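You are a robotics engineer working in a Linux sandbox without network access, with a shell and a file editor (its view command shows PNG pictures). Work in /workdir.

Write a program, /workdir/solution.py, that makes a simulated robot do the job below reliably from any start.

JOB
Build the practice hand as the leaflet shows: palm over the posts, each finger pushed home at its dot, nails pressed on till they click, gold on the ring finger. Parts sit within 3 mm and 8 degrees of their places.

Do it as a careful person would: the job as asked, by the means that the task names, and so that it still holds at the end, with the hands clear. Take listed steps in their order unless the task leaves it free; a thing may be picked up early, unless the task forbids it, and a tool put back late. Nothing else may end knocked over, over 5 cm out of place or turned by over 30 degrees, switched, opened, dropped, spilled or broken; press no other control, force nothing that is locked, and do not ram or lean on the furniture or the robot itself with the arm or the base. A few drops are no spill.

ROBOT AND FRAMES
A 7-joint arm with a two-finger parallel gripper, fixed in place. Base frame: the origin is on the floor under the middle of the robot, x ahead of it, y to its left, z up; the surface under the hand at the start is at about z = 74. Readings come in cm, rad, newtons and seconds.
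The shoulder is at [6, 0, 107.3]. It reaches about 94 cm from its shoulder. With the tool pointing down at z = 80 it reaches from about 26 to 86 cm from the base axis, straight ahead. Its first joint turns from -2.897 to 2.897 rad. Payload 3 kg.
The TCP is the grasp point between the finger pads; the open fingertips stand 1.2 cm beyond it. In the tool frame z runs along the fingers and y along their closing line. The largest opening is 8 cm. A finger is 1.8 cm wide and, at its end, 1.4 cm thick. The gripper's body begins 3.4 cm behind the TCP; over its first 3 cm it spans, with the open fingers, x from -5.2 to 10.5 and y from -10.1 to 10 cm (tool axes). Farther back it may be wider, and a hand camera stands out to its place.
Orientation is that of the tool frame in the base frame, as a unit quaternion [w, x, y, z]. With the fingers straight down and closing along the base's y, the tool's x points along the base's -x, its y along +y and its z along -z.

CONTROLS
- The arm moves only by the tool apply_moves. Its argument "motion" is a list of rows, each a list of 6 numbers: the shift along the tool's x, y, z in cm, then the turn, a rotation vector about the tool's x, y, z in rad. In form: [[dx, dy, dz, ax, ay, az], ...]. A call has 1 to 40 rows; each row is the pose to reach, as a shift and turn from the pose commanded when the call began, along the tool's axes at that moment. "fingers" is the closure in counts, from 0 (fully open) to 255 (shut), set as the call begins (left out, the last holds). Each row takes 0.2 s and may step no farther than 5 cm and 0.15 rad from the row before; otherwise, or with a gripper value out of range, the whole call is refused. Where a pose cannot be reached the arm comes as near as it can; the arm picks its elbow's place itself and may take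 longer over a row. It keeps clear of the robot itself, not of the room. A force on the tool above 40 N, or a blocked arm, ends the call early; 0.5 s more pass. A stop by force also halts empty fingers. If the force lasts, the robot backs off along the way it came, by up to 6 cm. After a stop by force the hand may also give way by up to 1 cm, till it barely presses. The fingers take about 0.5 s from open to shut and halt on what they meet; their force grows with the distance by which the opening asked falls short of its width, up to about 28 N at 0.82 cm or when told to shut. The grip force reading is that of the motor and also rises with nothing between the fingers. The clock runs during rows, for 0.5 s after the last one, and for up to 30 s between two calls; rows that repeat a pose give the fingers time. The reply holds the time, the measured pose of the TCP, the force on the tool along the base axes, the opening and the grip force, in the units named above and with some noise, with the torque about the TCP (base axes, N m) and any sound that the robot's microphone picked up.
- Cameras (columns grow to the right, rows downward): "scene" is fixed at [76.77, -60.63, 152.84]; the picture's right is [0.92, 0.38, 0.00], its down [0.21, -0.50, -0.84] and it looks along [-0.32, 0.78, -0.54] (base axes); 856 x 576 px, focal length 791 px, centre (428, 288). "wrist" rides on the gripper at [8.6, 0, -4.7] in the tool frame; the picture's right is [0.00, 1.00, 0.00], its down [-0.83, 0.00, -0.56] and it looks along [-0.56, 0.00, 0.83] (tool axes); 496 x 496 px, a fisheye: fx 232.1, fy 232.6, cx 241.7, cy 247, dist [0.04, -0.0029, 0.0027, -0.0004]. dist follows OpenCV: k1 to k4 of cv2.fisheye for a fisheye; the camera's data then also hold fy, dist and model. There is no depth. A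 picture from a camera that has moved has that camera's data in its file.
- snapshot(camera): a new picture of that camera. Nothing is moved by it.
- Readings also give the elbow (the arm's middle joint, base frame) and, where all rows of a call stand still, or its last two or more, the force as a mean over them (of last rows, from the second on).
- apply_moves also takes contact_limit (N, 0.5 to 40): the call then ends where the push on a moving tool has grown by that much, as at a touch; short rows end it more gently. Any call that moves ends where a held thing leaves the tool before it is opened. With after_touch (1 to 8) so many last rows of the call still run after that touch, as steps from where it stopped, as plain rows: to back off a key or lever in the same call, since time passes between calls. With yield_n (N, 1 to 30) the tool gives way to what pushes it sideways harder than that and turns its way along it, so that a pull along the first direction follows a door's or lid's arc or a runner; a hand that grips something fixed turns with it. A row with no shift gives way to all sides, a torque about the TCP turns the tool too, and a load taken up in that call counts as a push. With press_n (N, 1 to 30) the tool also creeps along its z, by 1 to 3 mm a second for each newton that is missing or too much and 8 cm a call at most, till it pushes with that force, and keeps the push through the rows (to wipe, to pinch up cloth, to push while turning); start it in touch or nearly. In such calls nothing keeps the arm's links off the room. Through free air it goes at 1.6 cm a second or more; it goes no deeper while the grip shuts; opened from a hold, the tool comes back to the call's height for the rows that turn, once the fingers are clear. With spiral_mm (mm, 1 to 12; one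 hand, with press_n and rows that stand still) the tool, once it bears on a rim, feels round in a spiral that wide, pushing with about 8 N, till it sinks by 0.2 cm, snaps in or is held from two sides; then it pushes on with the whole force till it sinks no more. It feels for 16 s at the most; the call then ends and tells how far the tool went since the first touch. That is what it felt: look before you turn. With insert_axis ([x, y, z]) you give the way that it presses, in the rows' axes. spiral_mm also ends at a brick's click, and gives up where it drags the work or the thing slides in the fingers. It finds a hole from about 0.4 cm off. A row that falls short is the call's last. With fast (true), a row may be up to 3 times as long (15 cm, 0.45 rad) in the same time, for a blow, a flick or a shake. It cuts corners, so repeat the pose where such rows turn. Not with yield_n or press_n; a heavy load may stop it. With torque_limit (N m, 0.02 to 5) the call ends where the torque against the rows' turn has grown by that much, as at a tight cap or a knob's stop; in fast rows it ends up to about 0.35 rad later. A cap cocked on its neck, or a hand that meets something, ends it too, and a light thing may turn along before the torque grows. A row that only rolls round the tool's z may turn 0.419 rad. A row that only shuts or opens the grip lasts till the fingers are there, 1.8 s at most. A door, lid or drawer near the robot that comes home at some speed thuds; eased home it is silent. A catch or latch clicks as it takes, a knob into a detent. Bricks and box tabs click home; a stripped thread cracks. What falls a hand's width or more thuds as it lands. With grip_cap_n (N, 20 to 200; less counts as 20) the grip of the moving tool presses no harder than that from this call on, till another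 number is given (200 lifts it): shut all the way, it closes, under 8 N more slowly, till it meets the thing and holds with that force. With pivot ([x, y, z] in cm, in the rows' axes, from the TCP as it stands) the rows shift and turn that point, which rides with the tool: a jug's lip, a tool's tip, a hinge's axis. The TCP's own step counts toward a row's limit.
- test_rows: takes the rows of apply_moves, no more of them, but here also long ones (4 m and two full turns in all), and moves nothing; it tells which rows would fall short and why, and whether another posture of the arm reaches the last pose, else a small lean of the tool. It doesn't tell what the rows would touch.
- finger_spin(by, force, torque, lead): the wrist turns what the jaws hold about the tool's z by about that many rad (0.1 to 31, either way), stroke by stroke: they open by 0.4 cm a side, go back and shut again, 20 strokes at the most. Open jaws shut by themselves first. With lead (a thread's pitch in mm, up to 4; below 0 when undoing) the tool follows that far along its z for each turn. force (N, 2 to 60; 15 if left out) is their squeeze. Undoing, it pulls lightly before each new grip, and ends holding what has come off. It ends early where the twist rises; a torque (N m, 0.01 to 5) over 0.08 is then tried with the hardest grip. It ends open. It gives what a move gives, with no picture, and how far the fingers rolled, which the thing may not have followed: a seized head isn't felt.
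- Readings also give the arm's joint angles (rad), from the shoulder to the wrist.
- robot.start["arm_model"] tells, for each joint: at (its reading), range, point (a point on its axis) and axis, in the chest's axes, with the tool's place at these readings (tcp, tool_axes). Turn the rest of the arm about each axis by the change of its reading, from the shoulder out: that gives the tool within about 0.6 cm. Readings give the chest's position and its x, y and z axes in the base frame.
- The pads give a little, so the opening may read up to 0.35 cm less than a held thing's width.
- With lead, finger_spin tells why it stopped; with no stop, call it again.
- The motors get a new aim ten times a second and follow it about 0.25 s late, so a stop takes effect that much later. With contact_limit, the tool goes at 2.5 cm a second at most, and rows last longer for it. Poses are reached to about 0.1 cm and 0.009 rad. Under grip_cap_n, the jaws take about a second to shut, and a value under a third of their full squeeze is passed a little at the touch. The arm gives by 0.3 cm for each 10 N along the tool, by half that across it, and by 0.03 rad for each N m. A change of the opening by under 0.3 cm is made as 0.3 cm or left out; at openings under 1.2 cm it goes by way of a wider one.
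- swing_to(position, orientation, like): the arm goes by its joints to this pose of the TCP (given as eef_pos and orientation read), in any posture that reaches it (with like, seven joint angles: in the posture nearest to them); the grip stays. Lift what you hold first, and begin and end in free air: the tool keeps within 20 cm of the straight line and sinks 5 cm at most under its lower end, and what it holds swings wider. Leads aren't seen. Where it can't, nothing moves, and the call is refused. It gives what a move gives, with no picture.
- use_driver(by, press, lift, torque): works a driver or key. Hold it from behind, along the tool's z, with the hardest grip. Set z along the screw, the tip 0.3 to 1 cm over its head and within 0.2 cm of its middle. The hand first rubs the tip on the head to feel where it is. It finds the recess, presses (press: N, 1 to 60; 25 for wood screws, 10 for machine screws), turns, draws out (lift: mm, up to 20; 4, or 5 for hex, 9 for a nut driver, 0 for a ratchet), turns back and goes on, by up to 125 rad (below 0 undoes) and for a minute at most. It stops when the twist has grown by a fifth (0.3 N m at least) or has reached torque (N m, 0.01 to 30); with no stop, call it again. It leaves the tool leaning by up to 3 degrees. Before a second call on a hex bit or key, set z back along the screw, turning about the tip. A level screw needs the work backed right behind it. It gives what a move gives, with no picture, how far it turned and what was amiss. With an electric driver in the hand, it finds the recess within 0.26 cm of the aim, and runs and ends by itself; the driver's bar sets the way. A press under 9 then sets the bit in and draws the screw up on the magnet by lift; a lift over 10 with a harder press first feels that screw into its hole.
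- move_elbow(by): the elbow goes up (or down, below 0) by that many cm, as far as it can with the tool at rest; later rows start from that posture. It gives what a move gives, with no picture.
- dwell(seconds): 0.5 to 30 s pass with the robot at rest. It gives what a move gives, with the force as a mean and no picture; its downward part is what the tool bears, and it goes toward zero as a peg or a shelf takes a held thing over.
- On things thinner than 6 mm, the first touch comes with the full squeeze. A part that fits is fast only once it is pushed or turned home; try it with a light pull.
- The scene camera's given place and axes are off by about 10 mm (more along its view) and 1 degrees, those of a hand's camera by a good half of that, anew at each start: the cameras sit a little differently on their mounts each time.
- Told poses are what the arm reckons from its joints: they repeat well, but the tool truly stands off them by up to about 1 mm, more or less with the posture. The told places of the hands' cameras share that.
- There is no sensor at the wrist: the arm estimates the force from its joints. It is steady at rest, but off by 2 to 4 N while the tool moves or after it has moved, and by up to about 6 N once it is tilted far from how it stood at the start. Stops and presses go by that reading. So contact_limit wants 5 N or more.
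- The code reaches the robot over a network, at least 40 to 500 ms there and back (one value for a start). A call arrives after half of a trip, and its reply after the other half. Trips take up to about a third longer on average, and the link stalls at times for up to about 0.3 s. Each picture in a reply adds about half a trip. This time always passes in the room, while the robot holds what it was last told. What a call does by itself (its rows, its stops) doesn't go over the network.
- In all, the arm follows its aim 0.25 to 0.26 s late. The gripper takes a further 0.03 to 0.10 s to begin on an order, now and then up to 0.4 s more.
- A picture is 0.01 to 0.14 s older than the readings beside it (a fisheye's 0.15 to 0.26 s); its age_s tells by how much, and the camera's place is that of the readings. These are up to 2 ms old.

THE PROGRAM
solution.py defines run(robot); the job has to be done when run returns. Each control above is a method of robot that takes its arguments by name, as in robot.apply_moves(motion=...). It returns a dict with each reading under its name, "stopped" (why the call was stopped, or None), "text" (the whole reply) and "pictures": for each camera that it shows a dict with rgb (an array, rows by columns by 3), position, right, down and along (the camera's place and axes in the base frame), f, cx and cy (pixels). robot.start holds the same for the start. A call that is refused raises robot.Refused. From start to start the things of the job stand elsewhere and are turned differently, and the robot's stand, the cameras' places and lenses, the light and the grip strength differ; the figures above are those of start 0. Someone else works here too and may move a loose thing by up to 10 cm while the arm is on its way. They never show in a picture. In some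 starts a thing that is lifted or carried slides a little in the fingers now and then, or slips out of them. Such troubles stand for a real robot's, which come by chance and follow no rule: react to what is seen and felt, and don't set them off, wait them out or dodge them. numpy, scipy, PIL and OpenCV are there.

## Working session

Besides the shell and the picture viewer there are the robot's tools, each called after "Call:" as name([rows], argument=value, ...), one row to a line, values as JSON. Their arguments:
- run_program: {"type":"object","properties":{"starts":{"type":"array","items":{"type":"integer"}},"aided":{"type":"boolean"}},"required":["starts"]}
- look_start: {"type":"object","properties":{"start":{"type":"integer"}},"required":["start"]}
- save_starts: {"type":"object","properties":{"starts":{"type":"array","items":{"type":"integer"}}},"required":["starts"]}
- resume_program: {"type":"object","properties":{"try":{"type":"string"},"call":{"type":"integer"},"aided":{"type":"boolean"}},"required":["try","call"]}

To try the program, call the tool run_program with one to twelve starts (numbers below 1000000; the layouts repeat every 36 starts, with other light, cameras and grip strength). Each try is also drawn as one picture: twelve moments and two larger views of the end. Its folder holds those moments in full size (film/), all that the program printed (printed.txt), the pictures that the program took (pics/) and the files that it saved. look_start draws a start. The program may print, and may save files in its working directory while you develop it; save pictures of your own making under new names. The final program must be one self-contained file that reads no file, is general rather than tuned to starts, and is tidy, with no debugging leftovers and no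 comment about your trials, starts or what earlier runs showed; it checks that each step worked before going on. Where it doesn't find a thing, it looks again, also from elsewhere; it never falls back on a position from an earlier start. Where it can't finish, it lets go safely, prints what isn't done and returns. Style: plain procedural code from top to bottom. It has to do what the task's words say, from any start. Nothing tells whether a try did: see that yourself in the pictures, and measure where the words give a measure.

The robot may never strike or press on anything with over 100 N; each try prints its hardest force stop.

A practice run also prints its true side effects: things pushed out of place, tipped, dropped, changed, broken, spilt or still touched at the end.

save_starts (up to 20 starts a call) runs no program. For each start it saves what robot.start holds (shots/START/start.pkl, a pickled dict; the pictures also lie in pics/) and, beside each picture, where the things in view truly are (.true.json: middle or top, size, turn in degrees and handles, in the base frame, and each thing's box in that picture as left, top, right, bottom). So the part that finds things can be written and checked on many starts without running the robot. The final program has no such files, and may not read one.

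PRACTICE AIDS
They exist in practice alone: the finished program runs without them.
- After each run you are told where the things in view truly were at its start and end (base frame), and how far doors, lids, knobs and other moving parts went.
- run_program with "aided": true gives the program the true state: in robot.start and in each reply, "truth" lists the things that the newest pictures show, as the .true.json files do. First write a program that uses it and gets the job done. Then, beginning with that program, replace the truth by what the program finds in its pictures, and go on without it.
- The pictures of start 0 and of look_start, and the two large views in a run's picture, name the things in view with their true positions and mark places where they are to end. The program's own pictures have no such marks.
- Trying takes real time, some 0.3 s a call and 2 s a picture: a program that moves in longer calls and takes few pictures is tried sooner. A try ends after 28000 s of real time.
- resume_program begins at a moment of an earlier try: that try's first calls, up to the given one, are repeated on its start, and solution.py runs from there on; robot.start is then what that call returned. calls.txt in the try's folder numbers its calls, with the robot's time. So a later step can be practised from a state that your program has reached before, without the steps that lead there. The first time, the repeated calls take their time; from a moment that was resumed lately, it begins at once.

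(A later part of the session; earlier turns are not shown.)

```bash
cd /workdir && ls && wc -l src/*.py && cat build.sh && cat src/p1_head.py src/p2_motion.py
```

```text
build.sh
dv.py
pics
runs
shots
show.py
solution.py
src
src_v13
src_v15
start0
t1.py
t10.py
t11.py
t12.py
t13.py
t14.py
t15.py
t16.py
t17.py
t18.py
t19.py
t2.py
t20.py
t3.py
t4.py
t5.py
t6.py
t7.py
t8.py
t9.py
tmp
tools.py
vis.py
    61 src/dev.py
    43 src/dev_base.py
    15 src/exp10.py
    35 src/exp11.py
    36 src/exp12.py
    20 src/exp13.py
    28 src/exp14.py
    23 src/exp2.py
    33 src/exp3.py
    22 src/exp4.py
    33 src/exp5.py
    37 src/exp6.py
    15 src/exp7.py
    36 src/exp8.py
    24 src/exp9.py
   134 src/p1_head.py
   152 src/p2_motion.py
   376 src/p3_vision.py
   264 src/p4_setup.py
   174 src/p5_handling.py
    83 src/p6_recovery.py
   284 src/p7_steps.py
  1928 total
#!/bin/bash
cd /workdir
if [ "$1" = final ]; then cat src/p[0-9]*.py | grep -v '#D$' > solution.py; else cat src/p[0-9]*.py src/dev.py "$@" > solution.py; fi
python3 -c "import solution"
"""Builds the practice hand: palm over the posts, fingers onto their pegs, nails into the fingertips.

Lengths are in cm, angles in rad, poses are 4 x 4 matrices. The frame of every part has z up and
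x pointing from the fingertips towards the wrist. The tool's heading is the way its camera faces.
"""
from collections import Counter, namedtuple

import cv2
import numpy as np
from numpy.linalg import inv, norm
from scipy.ndimage import gaussian_filter1d
from scipy.spatial.transform import Rotation

# ---------------------------------------------------------------- the kit and the gripper

TABLE = 74.0
BOARD = 0.6                                  # thickness of the boards that the parts lie on
STAND_SIZE = (27.0, 25.0, 1.3)
POSTS_ON_STAND = (8.1, 1.18)                 # the point midway between the posts
POST_PITCH, POST_HEIGHT = 3.69, 3.2
CUFF = (6.1, 5.2, 2.7)                       # the palm's frame lies under the middle of its cuff
PALM_HEIGHT = 2.3                            # without the cuff
HOLDER_HEIGHT = 1.4                          # of the tubes that the nails wait in
PIN_LENGTH = 0.5

# In the leaflet's order: length, width, the dot on the palm, the peg's direction, the dot's hue
# against skin (as an angle in the plane of log red/green and log green/blue).
FINGERS = {
    'ring': dict(length=7.56, width=1.7, knuckle=(-10.09, 1.11, 2.09), angle=-7.5, hue=152),
    'middle': dict(length=8.27, width=1.7, knuckle=(-10.38, -0.94, 2.09), angle=7.5, hue=237),
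    'little': dict(length=5.97, width=1.6, knuckle=(-9.14, 2.99, 2.08), angle=-23.0, hue=96),
    'index': dict(length=7.08, width=1.7, knuckle=(-9.81, -2.91, 2.08), angle=22.5, hue=54),
    'thumb': dict(length=5.37, width=1.9, knuckle=(-6.32, -4.61, 2.19), angle=59.5, hue=298),
}
DOT_INSET, DOT_HEIGHT = 0.7, 1.6             # a finger's frame lies under its socket end
HOLE_INSET, HOLE_HEIGHT = 0.9, 1.2
KNUCKLE_INSET, PEG_LENGTH = 0.78, 1.5        # from a dot on the palm to its peg's root, and on

# Cross-sections of a nail, whose frame lies at the top of its pin: x, half width, height.
NAIL_SECTIONS = [(0.735, 0.287, 0.30), (0.656, 0.473, 0.37), (0.488, 0.631, 0.44), (0.191, 0.705, 0.53),
                 (-0.204, 0.727, 0.57), (-0.6, 0.711, 0.56), (-0.996, 0.652, 0.53), (-1.391, 0.537, 0.46),
                 (-1.688, 0.383, 0.39), (-1.856, 0.234, 0.33), (-1.935, 0.114, 0.24)]
NAILS = {'red nail 1': 'thumb', 'red nail 2': 'index', 'red nail 3': 'middle', 'gold nail': 'ring', 'red nail 4': 'little'}

NAIL_PROUD = 0.2                             # how high a nail rests in its hole before it clicks
NAIL_DROOP = 0.245                           # the slope of a loose nail, which rests on its pin and its point

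# The room kept free for the leaflet, in the stand's frame: its foot, its lean, its two ends.
LEAFLET_FOOT, LEAFLET_LEAN, LEAFLET_ENDS = 14.0, 0.5, (-21.0, 32.0)

FULL_OPENING = 8.0
FINGERTIP = 1.2                              # how far the jaws reach beyond the TCP
JAW = (1.8, 1.4)                             # the width and the thickness of a jaw's end
GRIPPER = np.array([(x, y, -3.4) for x in (-5.2, 5.2) for y in (-10.1, -5, 0, 5, 10.1)]
                   + [(10.5, -2.5, -3.4), (10.5, 2.5, -3.4), (0, -2.5, FINGERTIP), (0, 2.5, FINGERTIP)])
TOOL_DOWN = np.diag([-1.0, 1.0, -1.0, 1.0])
WRIST_RANGE = np.radians((-108, 198))        # of the tool's heading against its bearing
TRAVEL_HEIGHT = TABLE + 7.6                  # of the TCP; what it holds then clears the posts

# The tool in a part's frame, the jaws' opening, how unhandy the grip is, by how much the shutting
# jaws turn the part, and how far along the part they come down before they slide into place.
Grip = namedtuple('Grip', 'pose opening cost turn slide', defaults=(0.0, 0.0, 0.0))


class Trouble(Exception):
    """A step did not work out."""


class Lost(Trouble):
    """A part was searched for everywhere in vain."""


# ---------------------------------------------------------------- poses

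def frame(x=0.0, y=0.0, z=0.0, yaw=0.0):
    return twist([x, y, z, 0.0, 0.0, yaw])


def twist(vector):
    """The pose for a shift followed by a rotation vector."""
    pose = np.eye(4)
    pose[:3, :3] = cv2.Rodrigues(np.array(vector[3:6], float))[0]
    pose[:3, 3] = vector[:3]
    return pose


def untwist(pose):
    return np.r_[pose[:3, 3], Rotation.from_matrix(pose[:3, :3]).as_rotvec()]


def apply(pose, points):
    return np.asarray(points, float) @ pose[:3, :3].T + pose[:3, 3]


def raised(pose, height):
    return frame(z=height) @ pose


def at_height(pose, z):
    return raised(pose, z - pose[2, 3])


def wrap(angle):
    return (angle + np.pi) % (2 * np.pi) - np.pi


def yaw_of(pose):
    """The yaw of a part, or the heading of the tool."""
    return np.arctan2(-pose[0, 1], pose[1, 1])


def levelled(pose):
    return frame(*pose[:3, 3], yaw_of(pose))


def tilt_of(pose):
    return np.arccos(np.clip(pose[2, 2], -1, 1))


def offset(pose, place):
    """How far a pose is from a place: along it, across it, above it, and the turn."""
    return np.r_[(inv(place) @ pose)[:3, 3], yaw_of(inv(place) @ pose)]


def tool_at(point, heading, pitch=0.0, roll=0.0):
    """The tool at a point, fingers down; pitch swings the fingertips forward."""
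    return frame(*point, heading) @ twist([0, 0, 0, 0, -pitch, 0]) @ twist([0, 0, 0, roll, 0, 0]) @ TOOL_DOWN


def tips_at(point, heading, pitch=0.0, roll=0.0):
    """The same, with the ends of the jaws at the point."""
    return tool_at(point, heading, pitch, roll) @ frame(z=-FINGERTIP)


# ---------------------------------------------------------------- moving

def take_readings(bot, reply):
    w, x, y, z = reply['orientation']
    bot['tool'] = twist(np.r_[reply['eef_pos'], Rotation.from_quat([x, y, z, w]).as_rotvec()])
    bot['reply'] = reply
    bot['clicks'] += any(word in str(reply.get('heard')) for word in ('snap', 'click'))
    return reply


def send(bot, poses, **options):
    """One call of the arm, which keeps track of the commanded pose that the next rows start from."""
    rows = [untwist(inv(bot['aim']) @ pose).tolist() for pose in poses]
    reply = take_readings(bot, bot['robot'].apply_moves(motion=rows, **options))
    off = untwist(inv(poses[-1]) @ bot['tool'])
    if not reply['stopped'] and norm(reply['force']) < 12 and (norm(off[:3]) > 1.0 or norm(off[3:]) > 0.05):
        reply['stopped'] = 'out of reach'
    bot['aim'] = bot['tool'] if reply['stopped'] else poses[-1]
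    return reply


def bearing(bot, point):
    """The direction from the shoulder to a point."""
    return np.arctan2(point[1] - bot['shoulder'][1], point[0] - bot['shoulder'][0])


def wrist_turn(bot, pose):
    """The tool's heading against its bearing, cut in the gap that the last joint cannot cross."""
    return wrap(yaw_of(pose) - bearing(bot, pose[:3, 3]) - np.pi / 4) + np.pi / 4


def spare_reach(bot, pose):
    """How much farther the arm could stretch with the tool at this pose."""
    axis = pose[:3, 2]
    offset = pose[:3, 3] - bot['hand_length'] * axis - bot['shoulder']
    along = offset @ axis
    return bot['arm_length'] - np.hypot(along, norm(offset - along * axis) - bot['wrist_offset'])


def room_to_leaflet(bot, pose):
    """The gap between the gripper and the room that is kept for the leaflet."""
    if 'stand' not in bot:
        return np.inf
    x, y, z = apply(inv(bot['stand']) @ pose, GRIPPER).T
    in_front = LEAFLET_FOOT + LEAFLET_LEAN * (z + STAND_SIZE[2]) - x
    return np.max([in_front, LEAFLET_ENDS[0] - y, y - LEAFLET_ENDS[1]], axis=0).min()


def usable(bot, pose):
    return (spare_reach(bot, pose) > 0.7 and WRIST_RANGE[0] < wrist_turn(bot, pose) < WRIST_RANGE[1]
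            and norm(pose[:2, 3]) > 30 and room_to_leaflet(bot, pose) > 0.3)


def path(bot, start, end, step):
    """Poses from start to end, at most step apart, with the wrist turning the way it is free to."""
    headings = [bearing(bot, pose[:3, 3]) + wrist_turn(bot, pose) for pose in (start, end)]
    turn = headings[1] - headings[0]
    if norm(end[:3, 3] - start[:3, 3]) < 5 and abs(wrap(turn)) < 0.3:
        turn = wrap(turn)
    lean = inv(levelled(start)) @ start
    more_lean = untwist(inv(lean) @ inv(levelled(end)) @ end)
    shift = end[:3, 3] - start[:3, 3]
    count = int(max(norm(shift) / step, (abs(turn) + norm(more_lean[3:])) / 0.13)) + 1
    return [frame(*(start[:3, 3] + part * shift), headings[0] + part * turn) @ lean @ twist(part * more_lean)
            for part in np.arange(1, count + 1) / count]


def move(bot, *stations, step=4.0, settle=0, **options):
    """Takes the tool through these poses, rests for some rows, and gives the last reply; a stop ends the way early."""
    poses = [bot['aim']]
    for station in stations:
        if len(poses) == 1 or not np.allclose(station, poses[-1], atol=1e-3):
            poses += path(bot, poses[-1], station, step) + [station]
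    poses = poses[1:] + poses[-1:] * settle
    while True:
        turns = [norm(untwist(inv(bot['aim']) @ pose)[3:]) for pose in poses[:39]]
        count = 1 + np.argmax(np.r_[turns, np.pi] > 2.7)
        reply, poses = send(bot, poses[:count], **options), poses[count:]
        if reply['stopped'] or not poses:
            return reply


def go(bot, *stations, step=4.0, **options):
    """A move through free air, which has to arrive."""
    reply = move(bot, *stations, step=step, **options)
    if reply['stopped']:
        raise Trouble('the arm did not get where it was sent (%s)' % reply['stopped'])
    bot['aim'] = frame(*0.25 * (bot['tool'][:3, 3] - bot['aim'][:3, 3])) @ bot['aim']


def drawn_in(bot, pose, distance):
    """A pose that is shifted towards the robot, though not too close to it."""
    inward = bot['shoulder'][:2] - pose[:2, 3]
    return frame(*inward / norm(inward) * np.clip(norm(inward) - 34, 0, distance)) @ pose


def travel(bot, pose, step=4.0, height=TRAVEL_HEIGHT, **options):
    """Up, across and down to a pose; nearer to the robot where the leaflet or the arm's reach calls for it."""
    here = bot['aim']
    if norm(pose[:2, 3] - here[:2, 3]) < 1 and abs(wrap(yaw_of(pose) - yaw_of(here))) < 0.1:
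        return go(bot, pose, step=min(step, 1.5), settle=3, **options)
    first, last = (at_height(end, max(end[2, 3], height)) for end in (here, pose))
    for distance in range(0, 19, 3):
        detour = [drawn_in(bot, end, distance) for end in (first, last)]
        if all(room_to_leaflet(bot, passed) > 0.3 and spare_reach(bot, passed) > 0.7 for passed in path(bot, *detour, 2.0)):
            break
    stations = [first, *detour, last, pose]
    before = [station for station in [here] + stations if not np.allclose(station, pose, atol=1e-3)][-1]
    braking = path(bot, before, pose, 0.8)[-2:]
    return go(bot, *[station for station in stations if not np.allclose(station, pose, atol=1e-3)], *braking,
              step=step, settle=3, **options)


def feel(bot, pose, force, step=0.08):
    """Creeps straight down to a pose, call by call, until there is that much force or a click.

    The loaded arm tends to slide sideways, which is steered against.
    """
    clicks, idle = bot['clicks'], np.array(bot['reply']['force'])
    steering = np.zeros(2)
    for passed in path(bot, bot['aim'], pose, 1.4 * step):
        reply = move(bot, frame(*steering) @ passed, step=step)
        push = reply['force'] - idle
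        print('      feel', (bot['tool'][:3, 3] - pose[:3, 3]).round(2), push.round(1), steering.round(2))  #D
        if reply['stopped'] or bot['clicks'] > clicks or push[2] > force:
            return
        if push[2] > 4:
            steering -= 0.7 * (bot['tool'][:2, 3] - pose[:2, 3] - 0.015 * push[:2])


def nudge(bot, pose, force, step):
    """A slow move that ends at a touch. Gives how far the tool stays short of the pose."""
    way = pose[:3, 3] - bot['aim'][:3, 3]
    way /= norm(way) + 1e-9
    for _ in range(3):
        start = bot['tool'][:3, 3]
        reply = move(bot, pose, step=step, contact_limit=force)
        gone, left = (bot['tool'][:3, 3] - start) @ way, (pose[:3, 3] - bot['tool'][:3, 3]) @ way
        if 'was asked' not in str(reply['stopped']) or gone < 0.1 or left < 0.25:
            break
    return left


def counts(opening):
    return int(round(255 * (1 - np.clip(opening / FULL_OPENING, 0, 1))))


def set_jaws(bot, opening):
    """Drives the jaws to an opening and gives the width that they reach."""
    return send(bot, [bot['aim']] * 2, fingers=counts(opening))['width']
```

```bash
cd /workdir && cat src/p3_vision.py
```

```text
# ---------------------------------------------------------------- cameras

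def told_pose(picture):
    left, _, right = np.linalg.svd(np.c_[picture['right'], picture['down'], picture['along']])
    pose = frame(*picture['position'])
    pose[:3, :3] = left @ right
    return pose


def make_view(picture, tool, gains):
    """A picture, smoothed and white-balanced, with its lens and the pose of the tool."""
    image = cv2.GaussianBlur(np.asarray(picture['rgb'], np.float32), (0, 0), 0.6) * np.float32(gains)
    lens = {key: picture[key] for key in ('f', 'fy', 'cx', 'cy', 'dist') if key in picture}
    return dict(image=image, lens=lens, tool=tool)


def look(bot):
    picture = bot['robot'].snapshot(camera='wrist')['pictures']['wrist']
    view = make_view(picture, told_pose(picture) @ inv(bot['told_mount']), bot['gains'])
    view['opening'] = bot['reply']['width']
    return view


def camera_of(bot, view):
    return view['camera'] if 'camera' in view else view['tool'] @ bot['mount']


def project(lens, points):
    """Pixels of points that are given in the camera's frame."""
    x, y, z = points[..., 0], points[..., 1], points[..., 2]
    if 'dist' in lens:
        radius = np.hypot(x, y) + 1e-9
        angle = np.arctan2(radius, z)
        scale = angle * np.polyval(np.r_[lens['dist'][::-1], 1.0], np.minimum(angle, 1.5) ** 2) / radius
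    else:
        scale = 1 / np.maximum(z, 1e-3)
    return np.stack([lens['cx'] + lens['f'] * scale * x, lens['cy'] + lens.get('fy', lens['f']) * scale * y], -1)


def in_sight(bot, view, points):
    """Which points (in the camera's frame) are in the picture and not behind the gripper."""
    pixels = project(view['lens'], points)
    rows, columns = view['image'].shape[:2]
    seen = (pixels[..., 0] > 3) & (pixels[..., 0] < columns - 4) & (pixels[..., 1] > 3) & (pixels[..., 1] < rows - 4)
    if 'camera' in view:
        return seen
    seen &= points[..., 2] > np.cos(1.04) * norm(points, axis=-1)
    eye = bot['mount'][:3, 3]
    ray = points @ bot['mount'][:3, :3].T
    forward = np.maximum(-ray[..., 0], 1e-6)
    beyond = forward > eye[0] - 1.0
    height = eye[2] + ray[..., 2] * (eye[0] - 1.0) / forward
    side = np.abs(eye[1] + ray[..., 1] * np.minimum((eye[0] + 1.0) / forward, 1.0))
    jaw = beyond & (height < FINGERTIP + 0.3) & (side > view['opening'] / 2 - 0.15)
    body = beyond & (ray[..., 2] < 0.3 * forward)
    return seen & ~jaw & ~body


def sample(image, pixels, method=cv2.INTER_LINEAR):
    return cv2.remap(image, pixels.astype(np.float32), None, method)


def top_view(bot, view, plane, half, cell):
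    """The picture laid on a square of a frame's xy plane, and which of its cells are seen."""
    steps = cell * np.arange(-round(half / cell), round(half / cell) + 1)
    x, y = np.meshgrid(steps, steps)
    points = apply(inv(camera_of(bot, view)) @ plane, np.stack([x, y, 0 * x], -1))
    return sample(view['image'], project(view['lens'], points)), in_sight(bot, view, points)


# ---------------------------------------------------------------- colours

def chroma(colours):
    """Log red/green and log green/blue, which shade leaves alone."""
    logs = np.log(np.maximum(colours, 0) + 12)
    return logs[..., 0] - logs[..., 1], logs[..., 1] - logs[..., 2]


def ramp(values, low, high):
    return np.clip((values - low) / (high - low), 0, 1)


def contrast(colours, kind):
    """A measure that is higher inside a patch of this kind than around it."""
    if kind in FINGERS:
        hue = np.radians(FINGERS[kind]['hue'])
        red, yellow = chroma(colours)
        return float(np.cos(hue)) * red + float(np.sin(hue)) * yellow
    if kind == 'brass':
        red, yellow = chroma(colours)
        return 0.3 * red + yellow
    weights = {'hole': (-0.4, -0.4, -0.2), 'white': (0.2, 0.3, 0.5), 'red': (1.0, -1.2, 0.0),
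               'gold': (0.3, 0.9, -1.5), 'skin': (1.0, 0.2, -1.0)}[kind]
    return colours @ np.float32(weights) / 100


def spot(values, radius):
    """The mean over a disc less the mean over a ring around it; the radius is in cells."""
    size = int(np.ceil(1.7 * radius))
    distance = np.hypot(*np.mgrid[-size:size + 1, -size:size + 1]) / radius
    disc, ring = distance < 0.9, (distance > 1.1) & (distance <= 1.7)
    return cv2.filter2D(values, -1, np.float32(disc / disc.sum() - ring / ring.sum()))


def likeness(colours, kind, cell):
    """How much each cell of a top view looks like this kind of thing, from 0 to 1."""
    red, yellow = chroma(colours)
    light = colours.mean(-1)
    if kind in FINGERS:
        red, yellow = spot(red, 0.32 / cell), spot(yellow, 0.32 / cell)
        off = wrap(np.arctan2(yellow, red) - np.radians(FINGERS[kind]['hue']))
        return ramp(np.hypot(red, yellow), 0.06, 0.3) * ramp(np.abs(off), 0.55, 0.3)
    if kind == 'hole':
        disc = cv2.getStructuringElement(cv2.MORPH_ELLIPSE, (2 * round(0.4 / cell) + 1,) * 2)
        filled = cv2.morphologyEx(colours, cv2.MORPH_CLOSE, disc)
        depth = np.log((filled.mean(-1) + 12) / (light + 12))
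        return cv2.dilate(ramp(depth, 0.2, 0.5) * likeness(filled, 'skin', cell), np.ones((3, 3)))
    if kind == 'skin':
        warmth = np.minimum(red, yellow) / (1 - 0.45 * ramp(light, 120, 200))
        return ramp(warmth, 0.05, 0.12) * ramp(np.maximum(red, yellow), 0.7, 0.55) * ramp(light, 30, 55)
    if kind == 'white':
        return ramp(light, 60, 130) * ramp(red, 0.2, 0.12)
    if kind == 'stand':
        return ramp(red - yellow, 0.06, 0.2) * ramp(light, 130, 90) * ramp(red, 0.55, 0.4)
    if kind == 'brass':
        return ramp(yellow, 0.05, 0.45) * ramp(red, 0.0, 0.15)
    if kind == 'red':
        return ramp(red, 0.55, 0.9) * ramp(yellow, 0.35, 0.15)
    return ramp(yellow, 0.4, 0.65) * ramp(red, 0.5, 0.35) * ramp(light, 35, 55)


# ---------------------------------------------------------------- finding things roughly

def spread(kind, weight, points):
    """Probes for one kind of colour; a negative weight asks for its absence."""
    return [(kind, x, y, weight / len(points)) for x, y in points]


def lattice(xs, ys):
    return [(x, y) for x in xs for y in ys]


def find(bot, view, model, guess, within, turn=np.pi, cell=0.1, allowed=None):
    """Looks for a level thing within a distance and an angle of a guess. Gives its pose and a score up to 1.

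    The model's groups of probes must all agree. Only cells that suit its very first probe are tried.
    """
    first, x0, y0, _ = model['probes'][0][0]
    anchor = frame(x0, y0, model['centre'][2])
    plane = levelled(guess) @ anchor
    extent = max(np.hypot(x - x0, y - y0) for group in model['probes'] for _, x, y, _ in group)
    margin, size = int(extent / cell) + 2, int(round(within / cell))
    colours, seen = top_view(bot, view, plane, (size + margin) * cell, cell)
    maps = {kind: cv2.GaussianBlur(np.float32(likeness(colours, kind, cell) * seen), (0, 0), 1.0)
            for kind in {probe[0] for group in model['probes'] for probe in group}}
    rows, columns = np.nonzero(maps[first][margin:-margin, margin:-margin] > 0.15)
    rows, columns = rows[:, None], columns[:, None]
    yaws = np.linspace(-turn, turn, 2 * int(turn * extent / (2.5 * cell)) + 3)
    cos, sin = np.cos(yaws), np.sin(yaws)
    scores = np.ones((len(rows), len(yaws)), np.float32)
    for group in model['probes']:
        total = sum(np.float32(weight) * maps[kind][rows + margin + np.rint(((x - x0) * sin + (y - y0) * cos) / cell).astype(int),
                                                    columns + margin + np.rint(((x - x0) * cos - (y - y0) * sin) / cell).astype(int)]
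                    for kind, x, y, weight in group)
        scores *= np.maximum(total, 0) / sum(max(probe[3], 0) for probe in group)
    xs, ys, yaws = np.broadcast_arrays((columns - size) * cell, (rows - size) * cell, yaws)
    good = scores > 0.1
    xs, ys, yaws, scores = xs[good], ys[good], yaws[good], scores[good]
    if allowed:
        middle = (model['centre'][0] - x0 + 1j * (model['centre'][1] - y0)) * np.exp(1j * yaws) + xs + 1j * ys
        scores = scores * allowed(apply(plane, np.c_[middle.real, middle.imag, 0 * xs]))
    if not scores.any():
        return guess, 0.0
    best = np.argmax(scores)
    turns = wrap(yaws - yaws[best])
    weights = ramp(scores / scores[best], 0.9, 1) * (np.hypot(xs - xs[best], ys - ys[best]) < 6 * cell) * (np.abs(turns) < 0.4)
    x, y, more = (np.average(values, weights=weights) for values in (xs, ys, turns))
    return plane @ frame(x, y, 0, yaws[best] + more) @ inv(anchor), float(scores[best])


# ---------------------------------------------------------------- measuring things by their outlines

def outline(points, spacing):
    """Evenly spaced points on the outline of a convex cloud, seen from the origin, and steps along it."""
    ahead = points.mean(0) / norm(points.mean(0))
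    across = np.cross([0.0, 1.0, 0.0], ahead)
    flat = np.c_[points @ across, points @ np.cross(ahead, across)] / (norm(across) * points @ ahead)[:, None]
    first = cv2.convexHull(np.float32(100 * flat), returnPoints=False)[:, 0]
    second = np.roll(first, -1)
    lengths = np.r_[0, np.cumsum(norm(flat[second] - flat[first], axis=1))]
    count = max(12, int(lengths[-1] / spacing))
    places = (np.arange(count) + 0.5) * lengths[-1] / count
    side = np.searchsorted(lengths, places) - 1
    steps = points[second[side]] - points[first[side]]
    return points[first[side]] + steps * ((places - lengths[side]) / np.diff(lengths)[side])[:, None], steps


def trace(bot, view, pose, patch, reach):
    """Searches the picture across the outline of a patch for its edge, up to reach pixels either way."""
    to_camera = inv(camera_of(bot, view)) @ pose
    cloud = apply(to_camera, patch['points'])
    if cloud[:, 2].min() < 1.0:
        return None
    points, steps = outline(cloud, 1.6 / view['lens']['f'])
    pixels = project(view['lens'], points)
    tangents = project(view['lens'], points + 0.01 * steps) - pixels
    normals = np.c_[tangents[:, 1], -tangents[:, 0]] / (norm(tangents, axis=1, keepdims=True) + 1e-12)
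    normals *= np.sign(np.sum(normals * (pixels - pixels.mean(0))))
    own = apply(inv(to_camera), points)
    usable = in_sight(bot, view, points)
    if patch.get('whole') and usable.mean() < 0.9:
        return None
    if 'keep' in patch:
        usable &= patch['keep'](own, inv(to_camera)[:3, 3])
    if usable.sum() < 6:
        return None
    own, pixels, normals = own[usable], pixels[usable], normals[usable]
    offsets = np.arange(-reach - 1.5, reach + 1.6, 0.25)
    colours = sample(view['image'], pixels[:, None] + normals[:, None] * offsets[:, None], cv2.INTER_CUBIC)
    fall = -4 * gaussian_filter1d(contrast(colours, patch['kind']), 2.5, axis=1, order=1, mode='nearest')
    peak = np.argmax(fall[:, 5:-5], axis=1) + 5
    before, top, after = (fall[np.arange(len(peak)), peak + shift] for shift in (-1, 0, 1))
    offset = offsets[peak] + 0.25 * np.clip(0.5 * (before - after) / np.minimum(before - 2 * top + after, -1e-9), -1, 1)
    sharp = (top >= before) & (top >= after) & (top > max(0.3 * np.percentile(top, 75), 0.015))
    return dict(view=view, patch=patch, points=own[sharp], normals=normals[sharp], sought=len(own),
                edges=(pixels + normals * offset[:, None])[sharp])


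def misfit(edge, to_camera):
    """How far the model's outline lies outside the traced edge, in pixels."""
    gaps = np.sum((project(edge['view']['lens'], apply(to_camera, edge['points'])) - edge['edges']) * edge['normals'], 1)
    return gaps - gaps.mean() if edge['patch'].get('whole') and len(gaps) else gaps


def solve(residuals, play, softness):
    """Robust Gauss-Newton from zero; play holds each parameter's likely size, 0 for a fixed one."""
    play = np.asarray(play, float)
    free = np.flatnonzero(play)
    values = np.zeros(len(play))
    for _ in range(5):
        errors = residuals(values)
        slopes = np.stack([(residuals(values + 1e-4 * np.eye(len(play))[k]) - errors) / 1e-4 for k in free], 1)
        weighted = slopes.T / (1 + (errors / softness) ** 2)
        stiffness = 1 / play[free] ** 2
        values[free] -= np.linalg.solve(weighted @ slopes + np.diag(stiffness), weighted @ errors + stiffness * values[free])
    return values


def measure(bot, views, model, pose, play, reaches=(4, 2.5, 1.5)):
    """Fits a model's outlines to the views. Gives the pose, the share of outline found, and the edges."""
    centre = frame(*model['centre'])
    for reach in reaches:
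        edges = [trace(bot, view, pose, patch, reach) for view in views for patch in model['patches']]
        edges = [edge for edge in edges if edge]
        if sum(len(edge['points']) for edge in edges) < 12:
            return pose, 0.0, []
        cameras = [inv(camera_of(bot, edge['view'])) for edge in edges]

        def residuals(values):
            moved = pose @ centre @ twist(values) @ inv(centre)
            return np.concatenate([misfit(edge, camera @ moved) for edge, camera in zip(edges, cameras)])

        pose = pose @ centre @ twist(solve(residuals, play, max(0.5, reach / 3))) @ inv(centre)
    found = sum(np.sum(np.abs(misfit(edge, camera @ pose)) < 1.0) for edge, camera in zip(edges, cameras))
    return pose, found / sum(edge['sought'] for edge in edges), edges


LYING = (1, 1, 0, 0, 0, 0.2)                 # the play of a thing on a known surface
LEVEL = (1, 1, 0.5, 0, 0, 0.2)               # ... of a level thing at any height
LOOSE = (1, 1, 0.5, 0.2, 0.2, 0.2)
SLIDING = (1, 0, 0.5, 0, 0.2, 0)             # ... of a thing between the pads


# ---------------------------------------------------------------- what the things look like

def circle(x, y, z, radius):
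    angles = np.linspace(0, 2 * np.pi, 24, endpoint=False)
    return np.c_[x + radius * np.cos(angles), y + radius * np.sin(angles), z + 0 * angles]


def dot_patch(name, x, y, z):
    dome = [circle(x, y, z + 0.1 * np.sin(angle), 0.32 * np.cos(angle)) for angle in (0, 0.5, 0.9, 1.3)]
    return dict(kind=name, points=np.concatenate(dome), whole=True)


def cuff_edges(points, eye):
    """The edges of the cuff's top that stand against the background, short of its corners."""
    half = np.array(CUFF[:2]) / 2
    near_edge = np.abs(points[:, :2]) > half - 0.25
    side_hidden = np.sign(points[:, :2]) * eye[:2] < half
    return np.any(near_edge & side_hidden & (np.abs(points[:, :2]) > half - 1e-3), axis=1) & ~np.all(near_edge, axis=1)


def palm_model():
    dots = [dot_patch(name, *finger['knuckle']) for name, finger in FINGERS.items()]
    top = np.array([(x * CUFF[0] / 2, y * CUFF[1] / 2, CUFF[2]) for x, y in lattice((-1, 1), (-1, 1))])
    probes = [spread('skin', 1, [(-6.6, 0), (-5.6, -3.6)] + lattice((-8.2, -5), (-2, 0, 2)))
              + spread('white', 1, lattice((-2, 0, 2), (-1.6, 1.6)))
              + spread('skin', -1, lattice((-2, 0, 2), (-1.6, 1.6)) + [(-12.3, 0), (-8.8, -5.4), (-6, 5), (-3, -5.5)]),
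              [('skin', -6.6, 0, 1.0)] + [(name, *finger['knuckle'][:2], 1.0) for name, finger in FINGERS.items()]]
    return dict(centre=(-5, 0, 2.1), probes=probes, patches=dots + [dict(kind='white', points=top, keep=cuff_edges)])


def held_palm_model():
    """The palm as it hangs in the jaws, where the holes in its cuff show dark."""
    holes = [dict(kind='hole', points=circle(x, 0, CUFF[2], 0.44), whole=True) for x in (-POST_PITCH / 2, POST_PITCH / 2)]
    return dict(centre=(-1.2, 0, 1.8), patches=palm_model()['patches'] + holes)


def finger_model(name):
    length = FINGERS[name]['length']
    along = np.linspace(-1.7, 1.7 - length, 4)
    probes = [[(name, -DOT_INSET, 0, 1.0)], [('hole', HOLE_INSET - length, 0, 1.0), ('skin', -length / 2, 0, 0.4)],
              spread('skin', 1, lattice(along, (-0.25, 0.25)) + [(0.4 - length, 0)])
              + spread('skin', -0.5, lattice(along, (-1.7, 1.7)) + [(-length - 1.2, 0)])]
    hole = dict(kind='hole', points=circle(HOLE_INSET - length, 0, HOLE_HEIGHT, 0.19), whole=True)
    return dict(centre=(-length / 2, 0, 1.4), probes=probes, patches=[dot_patch(name, -DOT_INSET, 0, DOT_HEIGHT), hole])


def rolled_finger_model(name):
    """A finger on its side or its back, of which only the shape shows."""
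    length = FINGERS[name]['length']
    along = np.linspace(-0.7, 0.7 - length, 6)
    probes = (spread('skin', 1, [(-length / 2, 0)] + lattice(along, (-0.35, 0.35)))
              + spread('skin', -0.7, lattice(along, (-1.4, 1.4))) + spread('skin', -0.3, [(0.7, 0), (-0.7 - length, 0)]))
    return dict(centre=(-length / 2, 0, 0.8), probes=[probes])


def nail_model(colour):
    arch = np.linspace(0, np.pi, 11)
    shell = [np.c_[x + 0 * arch, half * np.cos(arch), 0.02 + (top - 0.02) * np.sin(arch)] for x, half, top in NAIL_SECTIONS]
    rim = [[(x, 0.9 * half, -0.06), (x, -0.9 * half, -0.06)] for x, half, _ in NAIL_SECTIONS]
    inside = [(x, side * (half - 0.15)) for x, half, _ in NAIL_SECTIONS[2:9] for side in (-1, 1)] + [(0.55, 0), (-1.75, 0)]
    outside = [(x, side * (half + 0.25)) for x, half, _ in NAIL_SECTIONS[1:10] for side in (-1, 1)] + [(1.05, 0), (-2.25, 0)]
    return dict(centre=(-0.6, 0, 0.2), probes=[spread(colour, 1, [(-0.6, 0)] + inside) + spread(colour, -1, outside)],
                patches=[dict(kind=colour, points=np.concatenate(shell + rim))])


def posts_model():
    """The two posts, in the frame that the palm will have on them."""
    places = (-POST_PITCH / 2, POST_PITCH / 2)
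    patches = [dict(kind='brass', points=np.concatenate([circle(x, 0, 0.15, 0.36), circle(x, 0, POST_HEIGHT - 0.45, 0.36),
                                                         circle(x, 0, POST_HEIGHT - 0.1, 0.25)])) for x in places]
    probes = [spread('brass', 1, [(x + shift, 0) for shift in (0, -0.5, 0.5)]) + spread('brass', -0.5, [(x, -1.0), (x, 1.0)])
              for x in places]
    return dict(centre=(0, 0, POST_HEIGHT / 2), probes=probes, patches=patches)


def stand_model():
    x, y = STAND_SIZE[0] / 2, STAND_SIZE[1] / 2
    spots = np.linspace(-0.8, 0.8, 5)

    def rim(out):
        return lattice((-x - out, x + out), y * spots) + lattice(x * spots, (-y - out, y + out))

    probes = [spread('stand', 0.5, [(-6.0, -9.0)] + rim(-5)) + spread('stand', 1, rim(-0.8)) + spread('stand', -1, rim(1.2))]
    return dict(centre=(0, 0, 0), probes=probes)


def model_of(name):
    if name == 'palm':
        return palm_model()
    return finger_model(name) if name in FINGERS else nail_model(name.split()[0])


def seat_of(name):
    """Where a finger belongs, in the palm's frame."""
    finger = FINGERS[name]
    return frame(*finger['knuckle'][:2], 0, np.radians(finger['angle'])) @ frame(-KNUCKLE_INSET)


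def bed_of(name):
    """Where a nail belongs, in its finger's frame."""
    return frame(HOLE_INSET - FINGERS[name]['length'], 0, HOLE_HEIGHT)
```

```bash
cd /workdir && cat src/p4_setup.py
```

```text
# ---------------------------------------------------------------- looking around

def viewpoint(bot, point, heading, distance, slant=0.1, roll=0.0):
    """A tool pose whose camera sees a point from a distance and a slant, or as nearly so as the arm can."""
    sight = frame(yaw=heading) @ twist([0, 0, 0, roll, 0, 0])
    eye = np.asarray(point) - distance * apply(sight, [np.sin(slant), 0, -np.cos(slant)])
    towards = np.array([np.cos(bearing(bot, point)), np.sin(bearing(bot, point)), 0.0])
    for pull, more_pitch in sorted(lattice(range(-15, 40), range(0, 41, 5)), key=lambda way: abs(way[0]) + way[1] / 6):
        pose = tool_at((0, 0, 0), heading, np.radians(more_pitch) + min(slant - 0.35, 0), roll)
        pose[:3, 3] = eye - pull * towards - pose[:3, :3] @ bot['told_mount'][:3, 3]
        pose = raised(pose, max(0.0, TABLE + 5.5 - apply(pose, GRIPPER)[:, 2].min()))
        seen = apply(inv(pose @ bot['told_mount']), point)
        if seen[2] > np.cos(0.62) * norm(seen) and usable(bot, pose) and spare_reach(bot, pose) > 1.5:
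            return pose
    raise Trouble('there is no place to look from')


def look_at(bot, point, distance, slant=0.1, roll=0.0, heading=None):
    heading = bearing(bot, point) if heading is None else heading
    travel(bot, viewpoint(bot, point, heading, distance, slant, roll), fingers=255 if bot['holding'] else 0)
    return look(bot)


def on_stand(bot, points, margin=0.0):
    return np.all(np.abs(apply(inv(bot['stand']), points)[..., :2]) < np.array(STAND_SIZE[:2]) / 2 + margin, axis=-1)


def surface_under(bot, point):
    return TABLE + (STAND_SIZE[2] if on_stand(bot, point) else BOARD)


def resting_at(bot, name, point):
    """A guess for a part that lies loose at a point."""
    height = TABLE + BOARD + HOLDER_HEIGHT - 0.3 if name in NAILS else surface_under(bot, point)
    return frame(point[0], point[1], height)


def open_ground(bot, name):
    """Tells where the middle of a part may be: not on the leaflet, not out of reach, not where another part is."""
    def allowed(points):
        x, y, _ = apply(inv(bot['stand']), points).T
        free = (x < LEAFLET_FOOT + 1) | (y < LEAFLET_ENDS[0]) | (y > LEAFLET_ENDS[1])
        for other, pose in bot['parts'].items():
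            x, y, _ = apply(inv(pose), points).T
            if other != name and name in NAILS and other in NAILS:
                free &= np.hypot(x + 0.6, y) > 1.3
            elif other != name and name in FINGERS and other in FINGERS:
                free &= np.hypot(x - np.clip(x, -FINGERS[other]['length'], 0), y) > 1.2
            elif name in FINGERS and other == 'palm':
                free &= np.hypot(x + 6.5, y + 0.3) > 4.6
        return free & (norm(points[:, :2] - bot['shoulder'][:2], axis=1) < 98)

    return allowed


def find_rolled(bot, view, name, guess, within):
    """Looks for a finger that lies on its side or back, leaving out those that show their dots."""
    parts = dict(bot['parts'])
    for other in FINGERS:
        pose, score = find(bot, view, finger_model(other), guess, within + 9)
        if other != name and score > 0.5:
            parts[other] = pose
    return find(bot, view, rolled_finger_model(name), guess, within, cell=0.15, allowed=open_ground(dict(bot, parts=parts), name))


def search(bot, names, near=None):
    """Looks over the table, beginning near a point, until it has a rough pose for each of these parts."""
    places = [(0, -28), (0, 32), (-4, 0), (2, 18), (-18, -20), (-18, 24), (-22, 0), (-6, -46), (-8, 48), (14, -34), (14, 42)]
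    spots = [apply(bot['stand'], (x, y, 0)) for x, y in places]
    scores = dict.fromkeys(names, 0.3)
    for name in names:
        bot['parts'].pop(name, None)
    for spot in spots if near is None else [near] + spots:
        wanted = [name for name in names if scores[name] < 0.55]
        if not wanted:
            break
        view = look_at(bot, spot, 22)
        for name in wanted:
            model = model_of(name)
            guess = resting_at(bot, name, spot) @ frame(*-np.array(model['centre']) * (1, 1, 0))
            pose, score = find(bot, view, model, guess, 17, allowed=open_ground(bot, name))
            if name in FINGERS and score < 0.4:
                pose, score = max((pose, score), find_rolled(bot, view, name, guess, 17), key=lambda found: found[1])
            print('   search', name, round(score, 2), pp(pose))  #D
            if score > scores[name]:
                scores[name], bot['parts'][name] = score, pose


def crossing(bot, views, model, poses):
    """The pose at the height where two views agree about the middle of a thing."""
    points = [apply(pose, model['centre']) for pose in poses]
    rays = [point - camera_of(bot, view)[:3, 3] for point, view in zip(points, views)]
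    slopes = [ray / ray[2] for ray in rays]
    spreading = slopes[0] - slopes[1]
    rise = np.clip((points[1] - points[0]) @ spreading / (spreading @ spreading + 1e-3), -2.5, 2.5)
    turn = wrap(yaw_of(poses[1]) - yaw_of(poses[0]))
    yaw = yaw_of(poses[0]) + 0.5 * (turn if abs(turn) < np.pi / 2 else wrap(turn + np.pi))
    return frame(*0.5 * (points[0] + points[1] + rise * (slopes[0] + slopes[1])), yaw) @ inv(frame(*model['centre']))


def grounded(pose, height=0.0):
    """A pose that is put at a height over the table, a board or the stand, if it is about there."""
    levels = TABLE + height + np.array([0.0, BOARD, STAND_SIZE[2]])
    level = levels[np.argmin(np.abs(levels - pose[2, 3]))]
    return at_height(pose, level) if abs(level - pose[2, 3]) < 0.4 else pose


def fit_part(bot, views, name, guess):
    """The pose, at any slope, of a part that shows its marks or its outline near a guess in both views, or None."""
    model = model_of(name)
    poses, scores = zip(*(find(bot, view, model, guess, 3, allowed=open_ground(bot, name)) for view in views))
    print('   inspect', name, np.round(scores, 2), pp(poses[0]))  #D
    if min(scores) < 0.3:
        return None
    centre, play = frame(*model['centre']), (1, 1, 0.5, 0, 0.2, 0.2) if name in FINGERS else LOOSE
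    guesses = [crossing(bot, views, model, poses) @ centre @ frame(yaw=turn) @ inv(centre)
               for turn in ((0, np.pi) if name in NAILS else (0,))]
    pose, share, _ = max((measure(bot, views, model, pose, play, (5, 3, 2, 1.5)) for pose in guesses), key=lambda fit: fit[1])
    print('   loose fit', round(share, 2), pp(pose))  #D
    return pose if share > 0.55 else None


def fit_rolled(bot, views, name, guess):
    """The level pose of a finger that lies on its side or back near a guess in both views, or None."""
    model = rolled_finger_model(name)
    poses, scores = zip(*(find_rolled(bot, view, name, guess, 3) for view in views))
    pose, centre = crossing(bot, views, model, poses), frame(*model['centre'])
    print('   rolled', name, np.round(scores, 2), pp(pose))  #D
    if min(scores) < 0.45 or not TABLE - 0.6 < pose[2, 3] < TABLE + 4.5:
        return None
    backwards = abs(wrap(yaw_of(pose) - yaw_of(bot['stand']))) > np.pi / 2
    return grounded(pose @ centre @ frame(yaw=np.pi * backwards) @ inv(centre))


def pin_shows(bot, views, name, pose):
    """Whether a nail lies on its back, where its pale pin makes a round gap in its colour in both views."""
    gaps = [-spot(np.float32(likeness(top_view(bot, view, levelled(pose) @ frame(z=0.5), 0.8, 0.05)[0], name.split()[0], 0.05)), 4)
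            for view in views]
    print('   pin shows', np.minimum(*gaps)[11:-11, 11:-11].max().round(2))  #D
    return np.minimum(*gaps)[11:-11, 11:-11].max() > 0.4


def inspect(bot, name):
    """Measures a part from two sides, and notes if it lies the wrong way up. Tells whether it is about where it was."""
    model, guess = model_of(name), bot['parts'][name]
    centre = frame(*model['centre'])
    views = [look_at(bot, (guess @ centre)[:3, 3], 17 if name == 'palm' else 13, 0.2, roll) for roll in (-0.3, 0.3)]
    pose = fit_part(bot, views, name, guess)
    upset = name in FINGERS if pose is None else name in NAILS and pin_shows(bot, views, name, pose)
    if pose is None and upset:
        pose = fit_rolled(bot, views, name, guess)
    if pose is None:
        return False

    def refit(slope):
        return measure(bot, views, model, levelled(pose @ centre) @ twist([0, 0, 0, 0, -slope, 0]) @ inv(centre), LEVEL, (3, 2, 1.5))[0]

    in_holder = abs(pose[2, 3] - TABLE - BOARD - HOLDER_HEIGHT) < 0.4 and not on_stand(bot, pose[:3, 3])
    if upset:
        pose = levelled(pose @ centre) @ inv(centre)
    elif name in NAILS and not in_holder and abs(pose[2, 0] - NAIL_DROOP) < 0.2:
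        pose = grounded(refit(NAIL_DROOP), PIN_LENGTH)
    elif tilt_of(pose) < (0.04 if name == 'palm' else 0.12 if name in FINGERS else 0.2):
        pose = refit(0.0)
    print('   inspected', name, 'UPSET' if upset else '', pp(pose), versus(name, pose))  #D
    bot['parts'][name], bot['views'][name], bot['upset'][name] = pose, views, upset
    return True


def locate(bot, name):
    """Measures a part where it was last known to be, and searches for it if it is not there."""
    near = None
    for _ in range(3):
        if name in bot['parts']:
            if inspect(bot, name):
                return bot['parts'][name]
            near = apply(bot['parts'][name], model_of(name)['centre'])
        search(bot, [name], near)
    raise Lost('the %s is not to be found' % name)


# ---------------------------------------------------------------- getting ready

def connect(robot):
    """The program's state: the last readings, the arm's measures, the camera's mount and the parts' poses."""
    start, arm = robot.start, robot.start['arm_model']
    shoulder, elbow, wrist = (np.array(arm['point'][k]) for k in (1, 3, 5))
    axis = np.array(arm['tool_axes'][2])
    hand = np.array(arm['tcp']) - wrist
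    bot = dict(robot=robot, gains=np.ones(3), clicks=0, parts={}, views={}, upset={}, blocked=[],
               clicked=set(), attempts=Counter(), holding=None, holders=[],
               shoulder=shoulder + start['chest position'], arm_length=norm(elbow - shoulder) + norm(wrist - elbow),
               hand_length=abs(hand @ axis), wrist_offset=norm(np.cross(hand, axis)))
    take_readings(bot, start)
    bot['told_mount'] = inv(bot['tool']) @ told_pose(start['pictures']['wrist'])
    bot['mount'], bot['aim'] = bot['told_mount'], bot['tool']
    return bot


def white_balance(bot, view, plane):
    """Makes the table top grey in this view and in all later ones; it is the commonest colour around."""
    colours, seen = top_view(bot, view, plane, 40, 0.5)
    light = colours[seen].mean(1)
    typical = np.median(colours[seen][light > 0.7 * np.percentile(light, 70)], axis=0)
    view['image'] *= typical.mean() / typical
    bot['gains'] = bot['gains'] * typical.mean() / typical


def find_stand(bot):
    """Looks for the stand from high up: where the room's camera is aimed, then farther and farther to both sides."""
    def glance(direction):
        ahead = frame(*bot['shoulder'][:2], 0, direction)
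        go(bot, raised(bot['aim'], max(0.0, TABLE + 33 - bot['aim'][2, 3])),
           ahead @ tool_at((42, 0, TABLE + 33), 0), fingers=0)
        view, guess = look(bot), ahead @ frame(58, 0, TABLE + STAND_SIZE[2])
        white_balance(bot, view, guess)
        pose, score = find(bot, view, stand_model(), guess, 45, np.pi / 4, 0.5)
        print('stand', round(score, 2), pp(pose), versus('stand', pose))  #D
        return pose, score

    eye, along = told_pose(bot['robot'].start['pictures']['scene'])[:3, [3, 2]].T
    first = bearing(bot, eye + along * (TABLE - eye[2]) / along[2])
    for turn in (0, -0.5, 0.5, -1.1, 1.1):
        rough, score = glance(np.clip(first + turn, -1.9, 1.9))
        if score > 0.4:
            pose, score = glance(bearing(bot, rough[:3, 3]))
            if score > 0.55 and norm(pose[:3, 3] - rough[:3, 3]) < 4:
                bot['stand'] = pose
                return
    raise Trouble('the stand is not to be found')


def calibrate(bot):
    """Finds how the camera really sits on the hand, from views of the palm from many sides."""
    search(bot, ['palm'])
    if 'palm' not in bot['parts']:
        raise Trouble('the palm is not to be found')
    model, palm = palm_model(), bot['parts']['palm']
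    middle = apply(palm, model['centre'])
    traced = []
    for turn, distance, slant, roll in [(0, 16, 10, 20), (0, 16, 10, -20), (0, 16, -8, 0), (0, 15, 40, 0),
                                        (-60, 16, 20, 0), (0, 22, 30, 0), (60, 16, 20, 0), (120, 17, 20, 0)]:
        view = look_at(bot, middle, distance, np.radians(slant), np.radians(roll), bearing(bot, middle) + np.radians(turn))
        pose, score = find(bot, view, model, palm, 3.5, 0.15)
        pose, share, edges = measure(bot, [view], model, pose, LOOSE, (6, 4, 2.5, 1.5))
        print('calib', turn, round(score, 2), round(share, 2), pp(pose))  #D
        if score > 0.4 and share > 0.55:
            traced.append(edges)
    if len(traced) < 5:
        raise Trouble('the palm was not seen well enough to calibrate the camera')

    def misfits(values):
        mount, pose = bot['told_mount'] @ twist(values[:6]), palm @ twist(values[6:])
        return [np.concatenate([misfit(edge, inv(edge['view']['tool'] @ mount) @ pose) for edge in edges]) for edges in traced]

    play = [0.5] * 3 + [0.012] * 3 + [2, 2, 1, 0.1, 0.1, 0.2]
    values = solve(lambda values: np.concatenate(misfits(values)), play, 20.0)
    values += solve(lambda more: np.concatenate(misfits(values + more)), play, 1.0)
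    print('mount', values[:6].round(4), 'rms', np.round([np.median(np.abs(gaps)) for gaps in misfits(values)], 2))  #D
    if max(np.median(np.abs(gaps)) for gaps in misfits(values)) > 0.8:
        raise Trouble('the views of the palm do not agree')
    bot['mount'], bot['parts']['palm'] = bot['told_mount'] @ twist(values[:6]), palm @ twist(values[6:])
```

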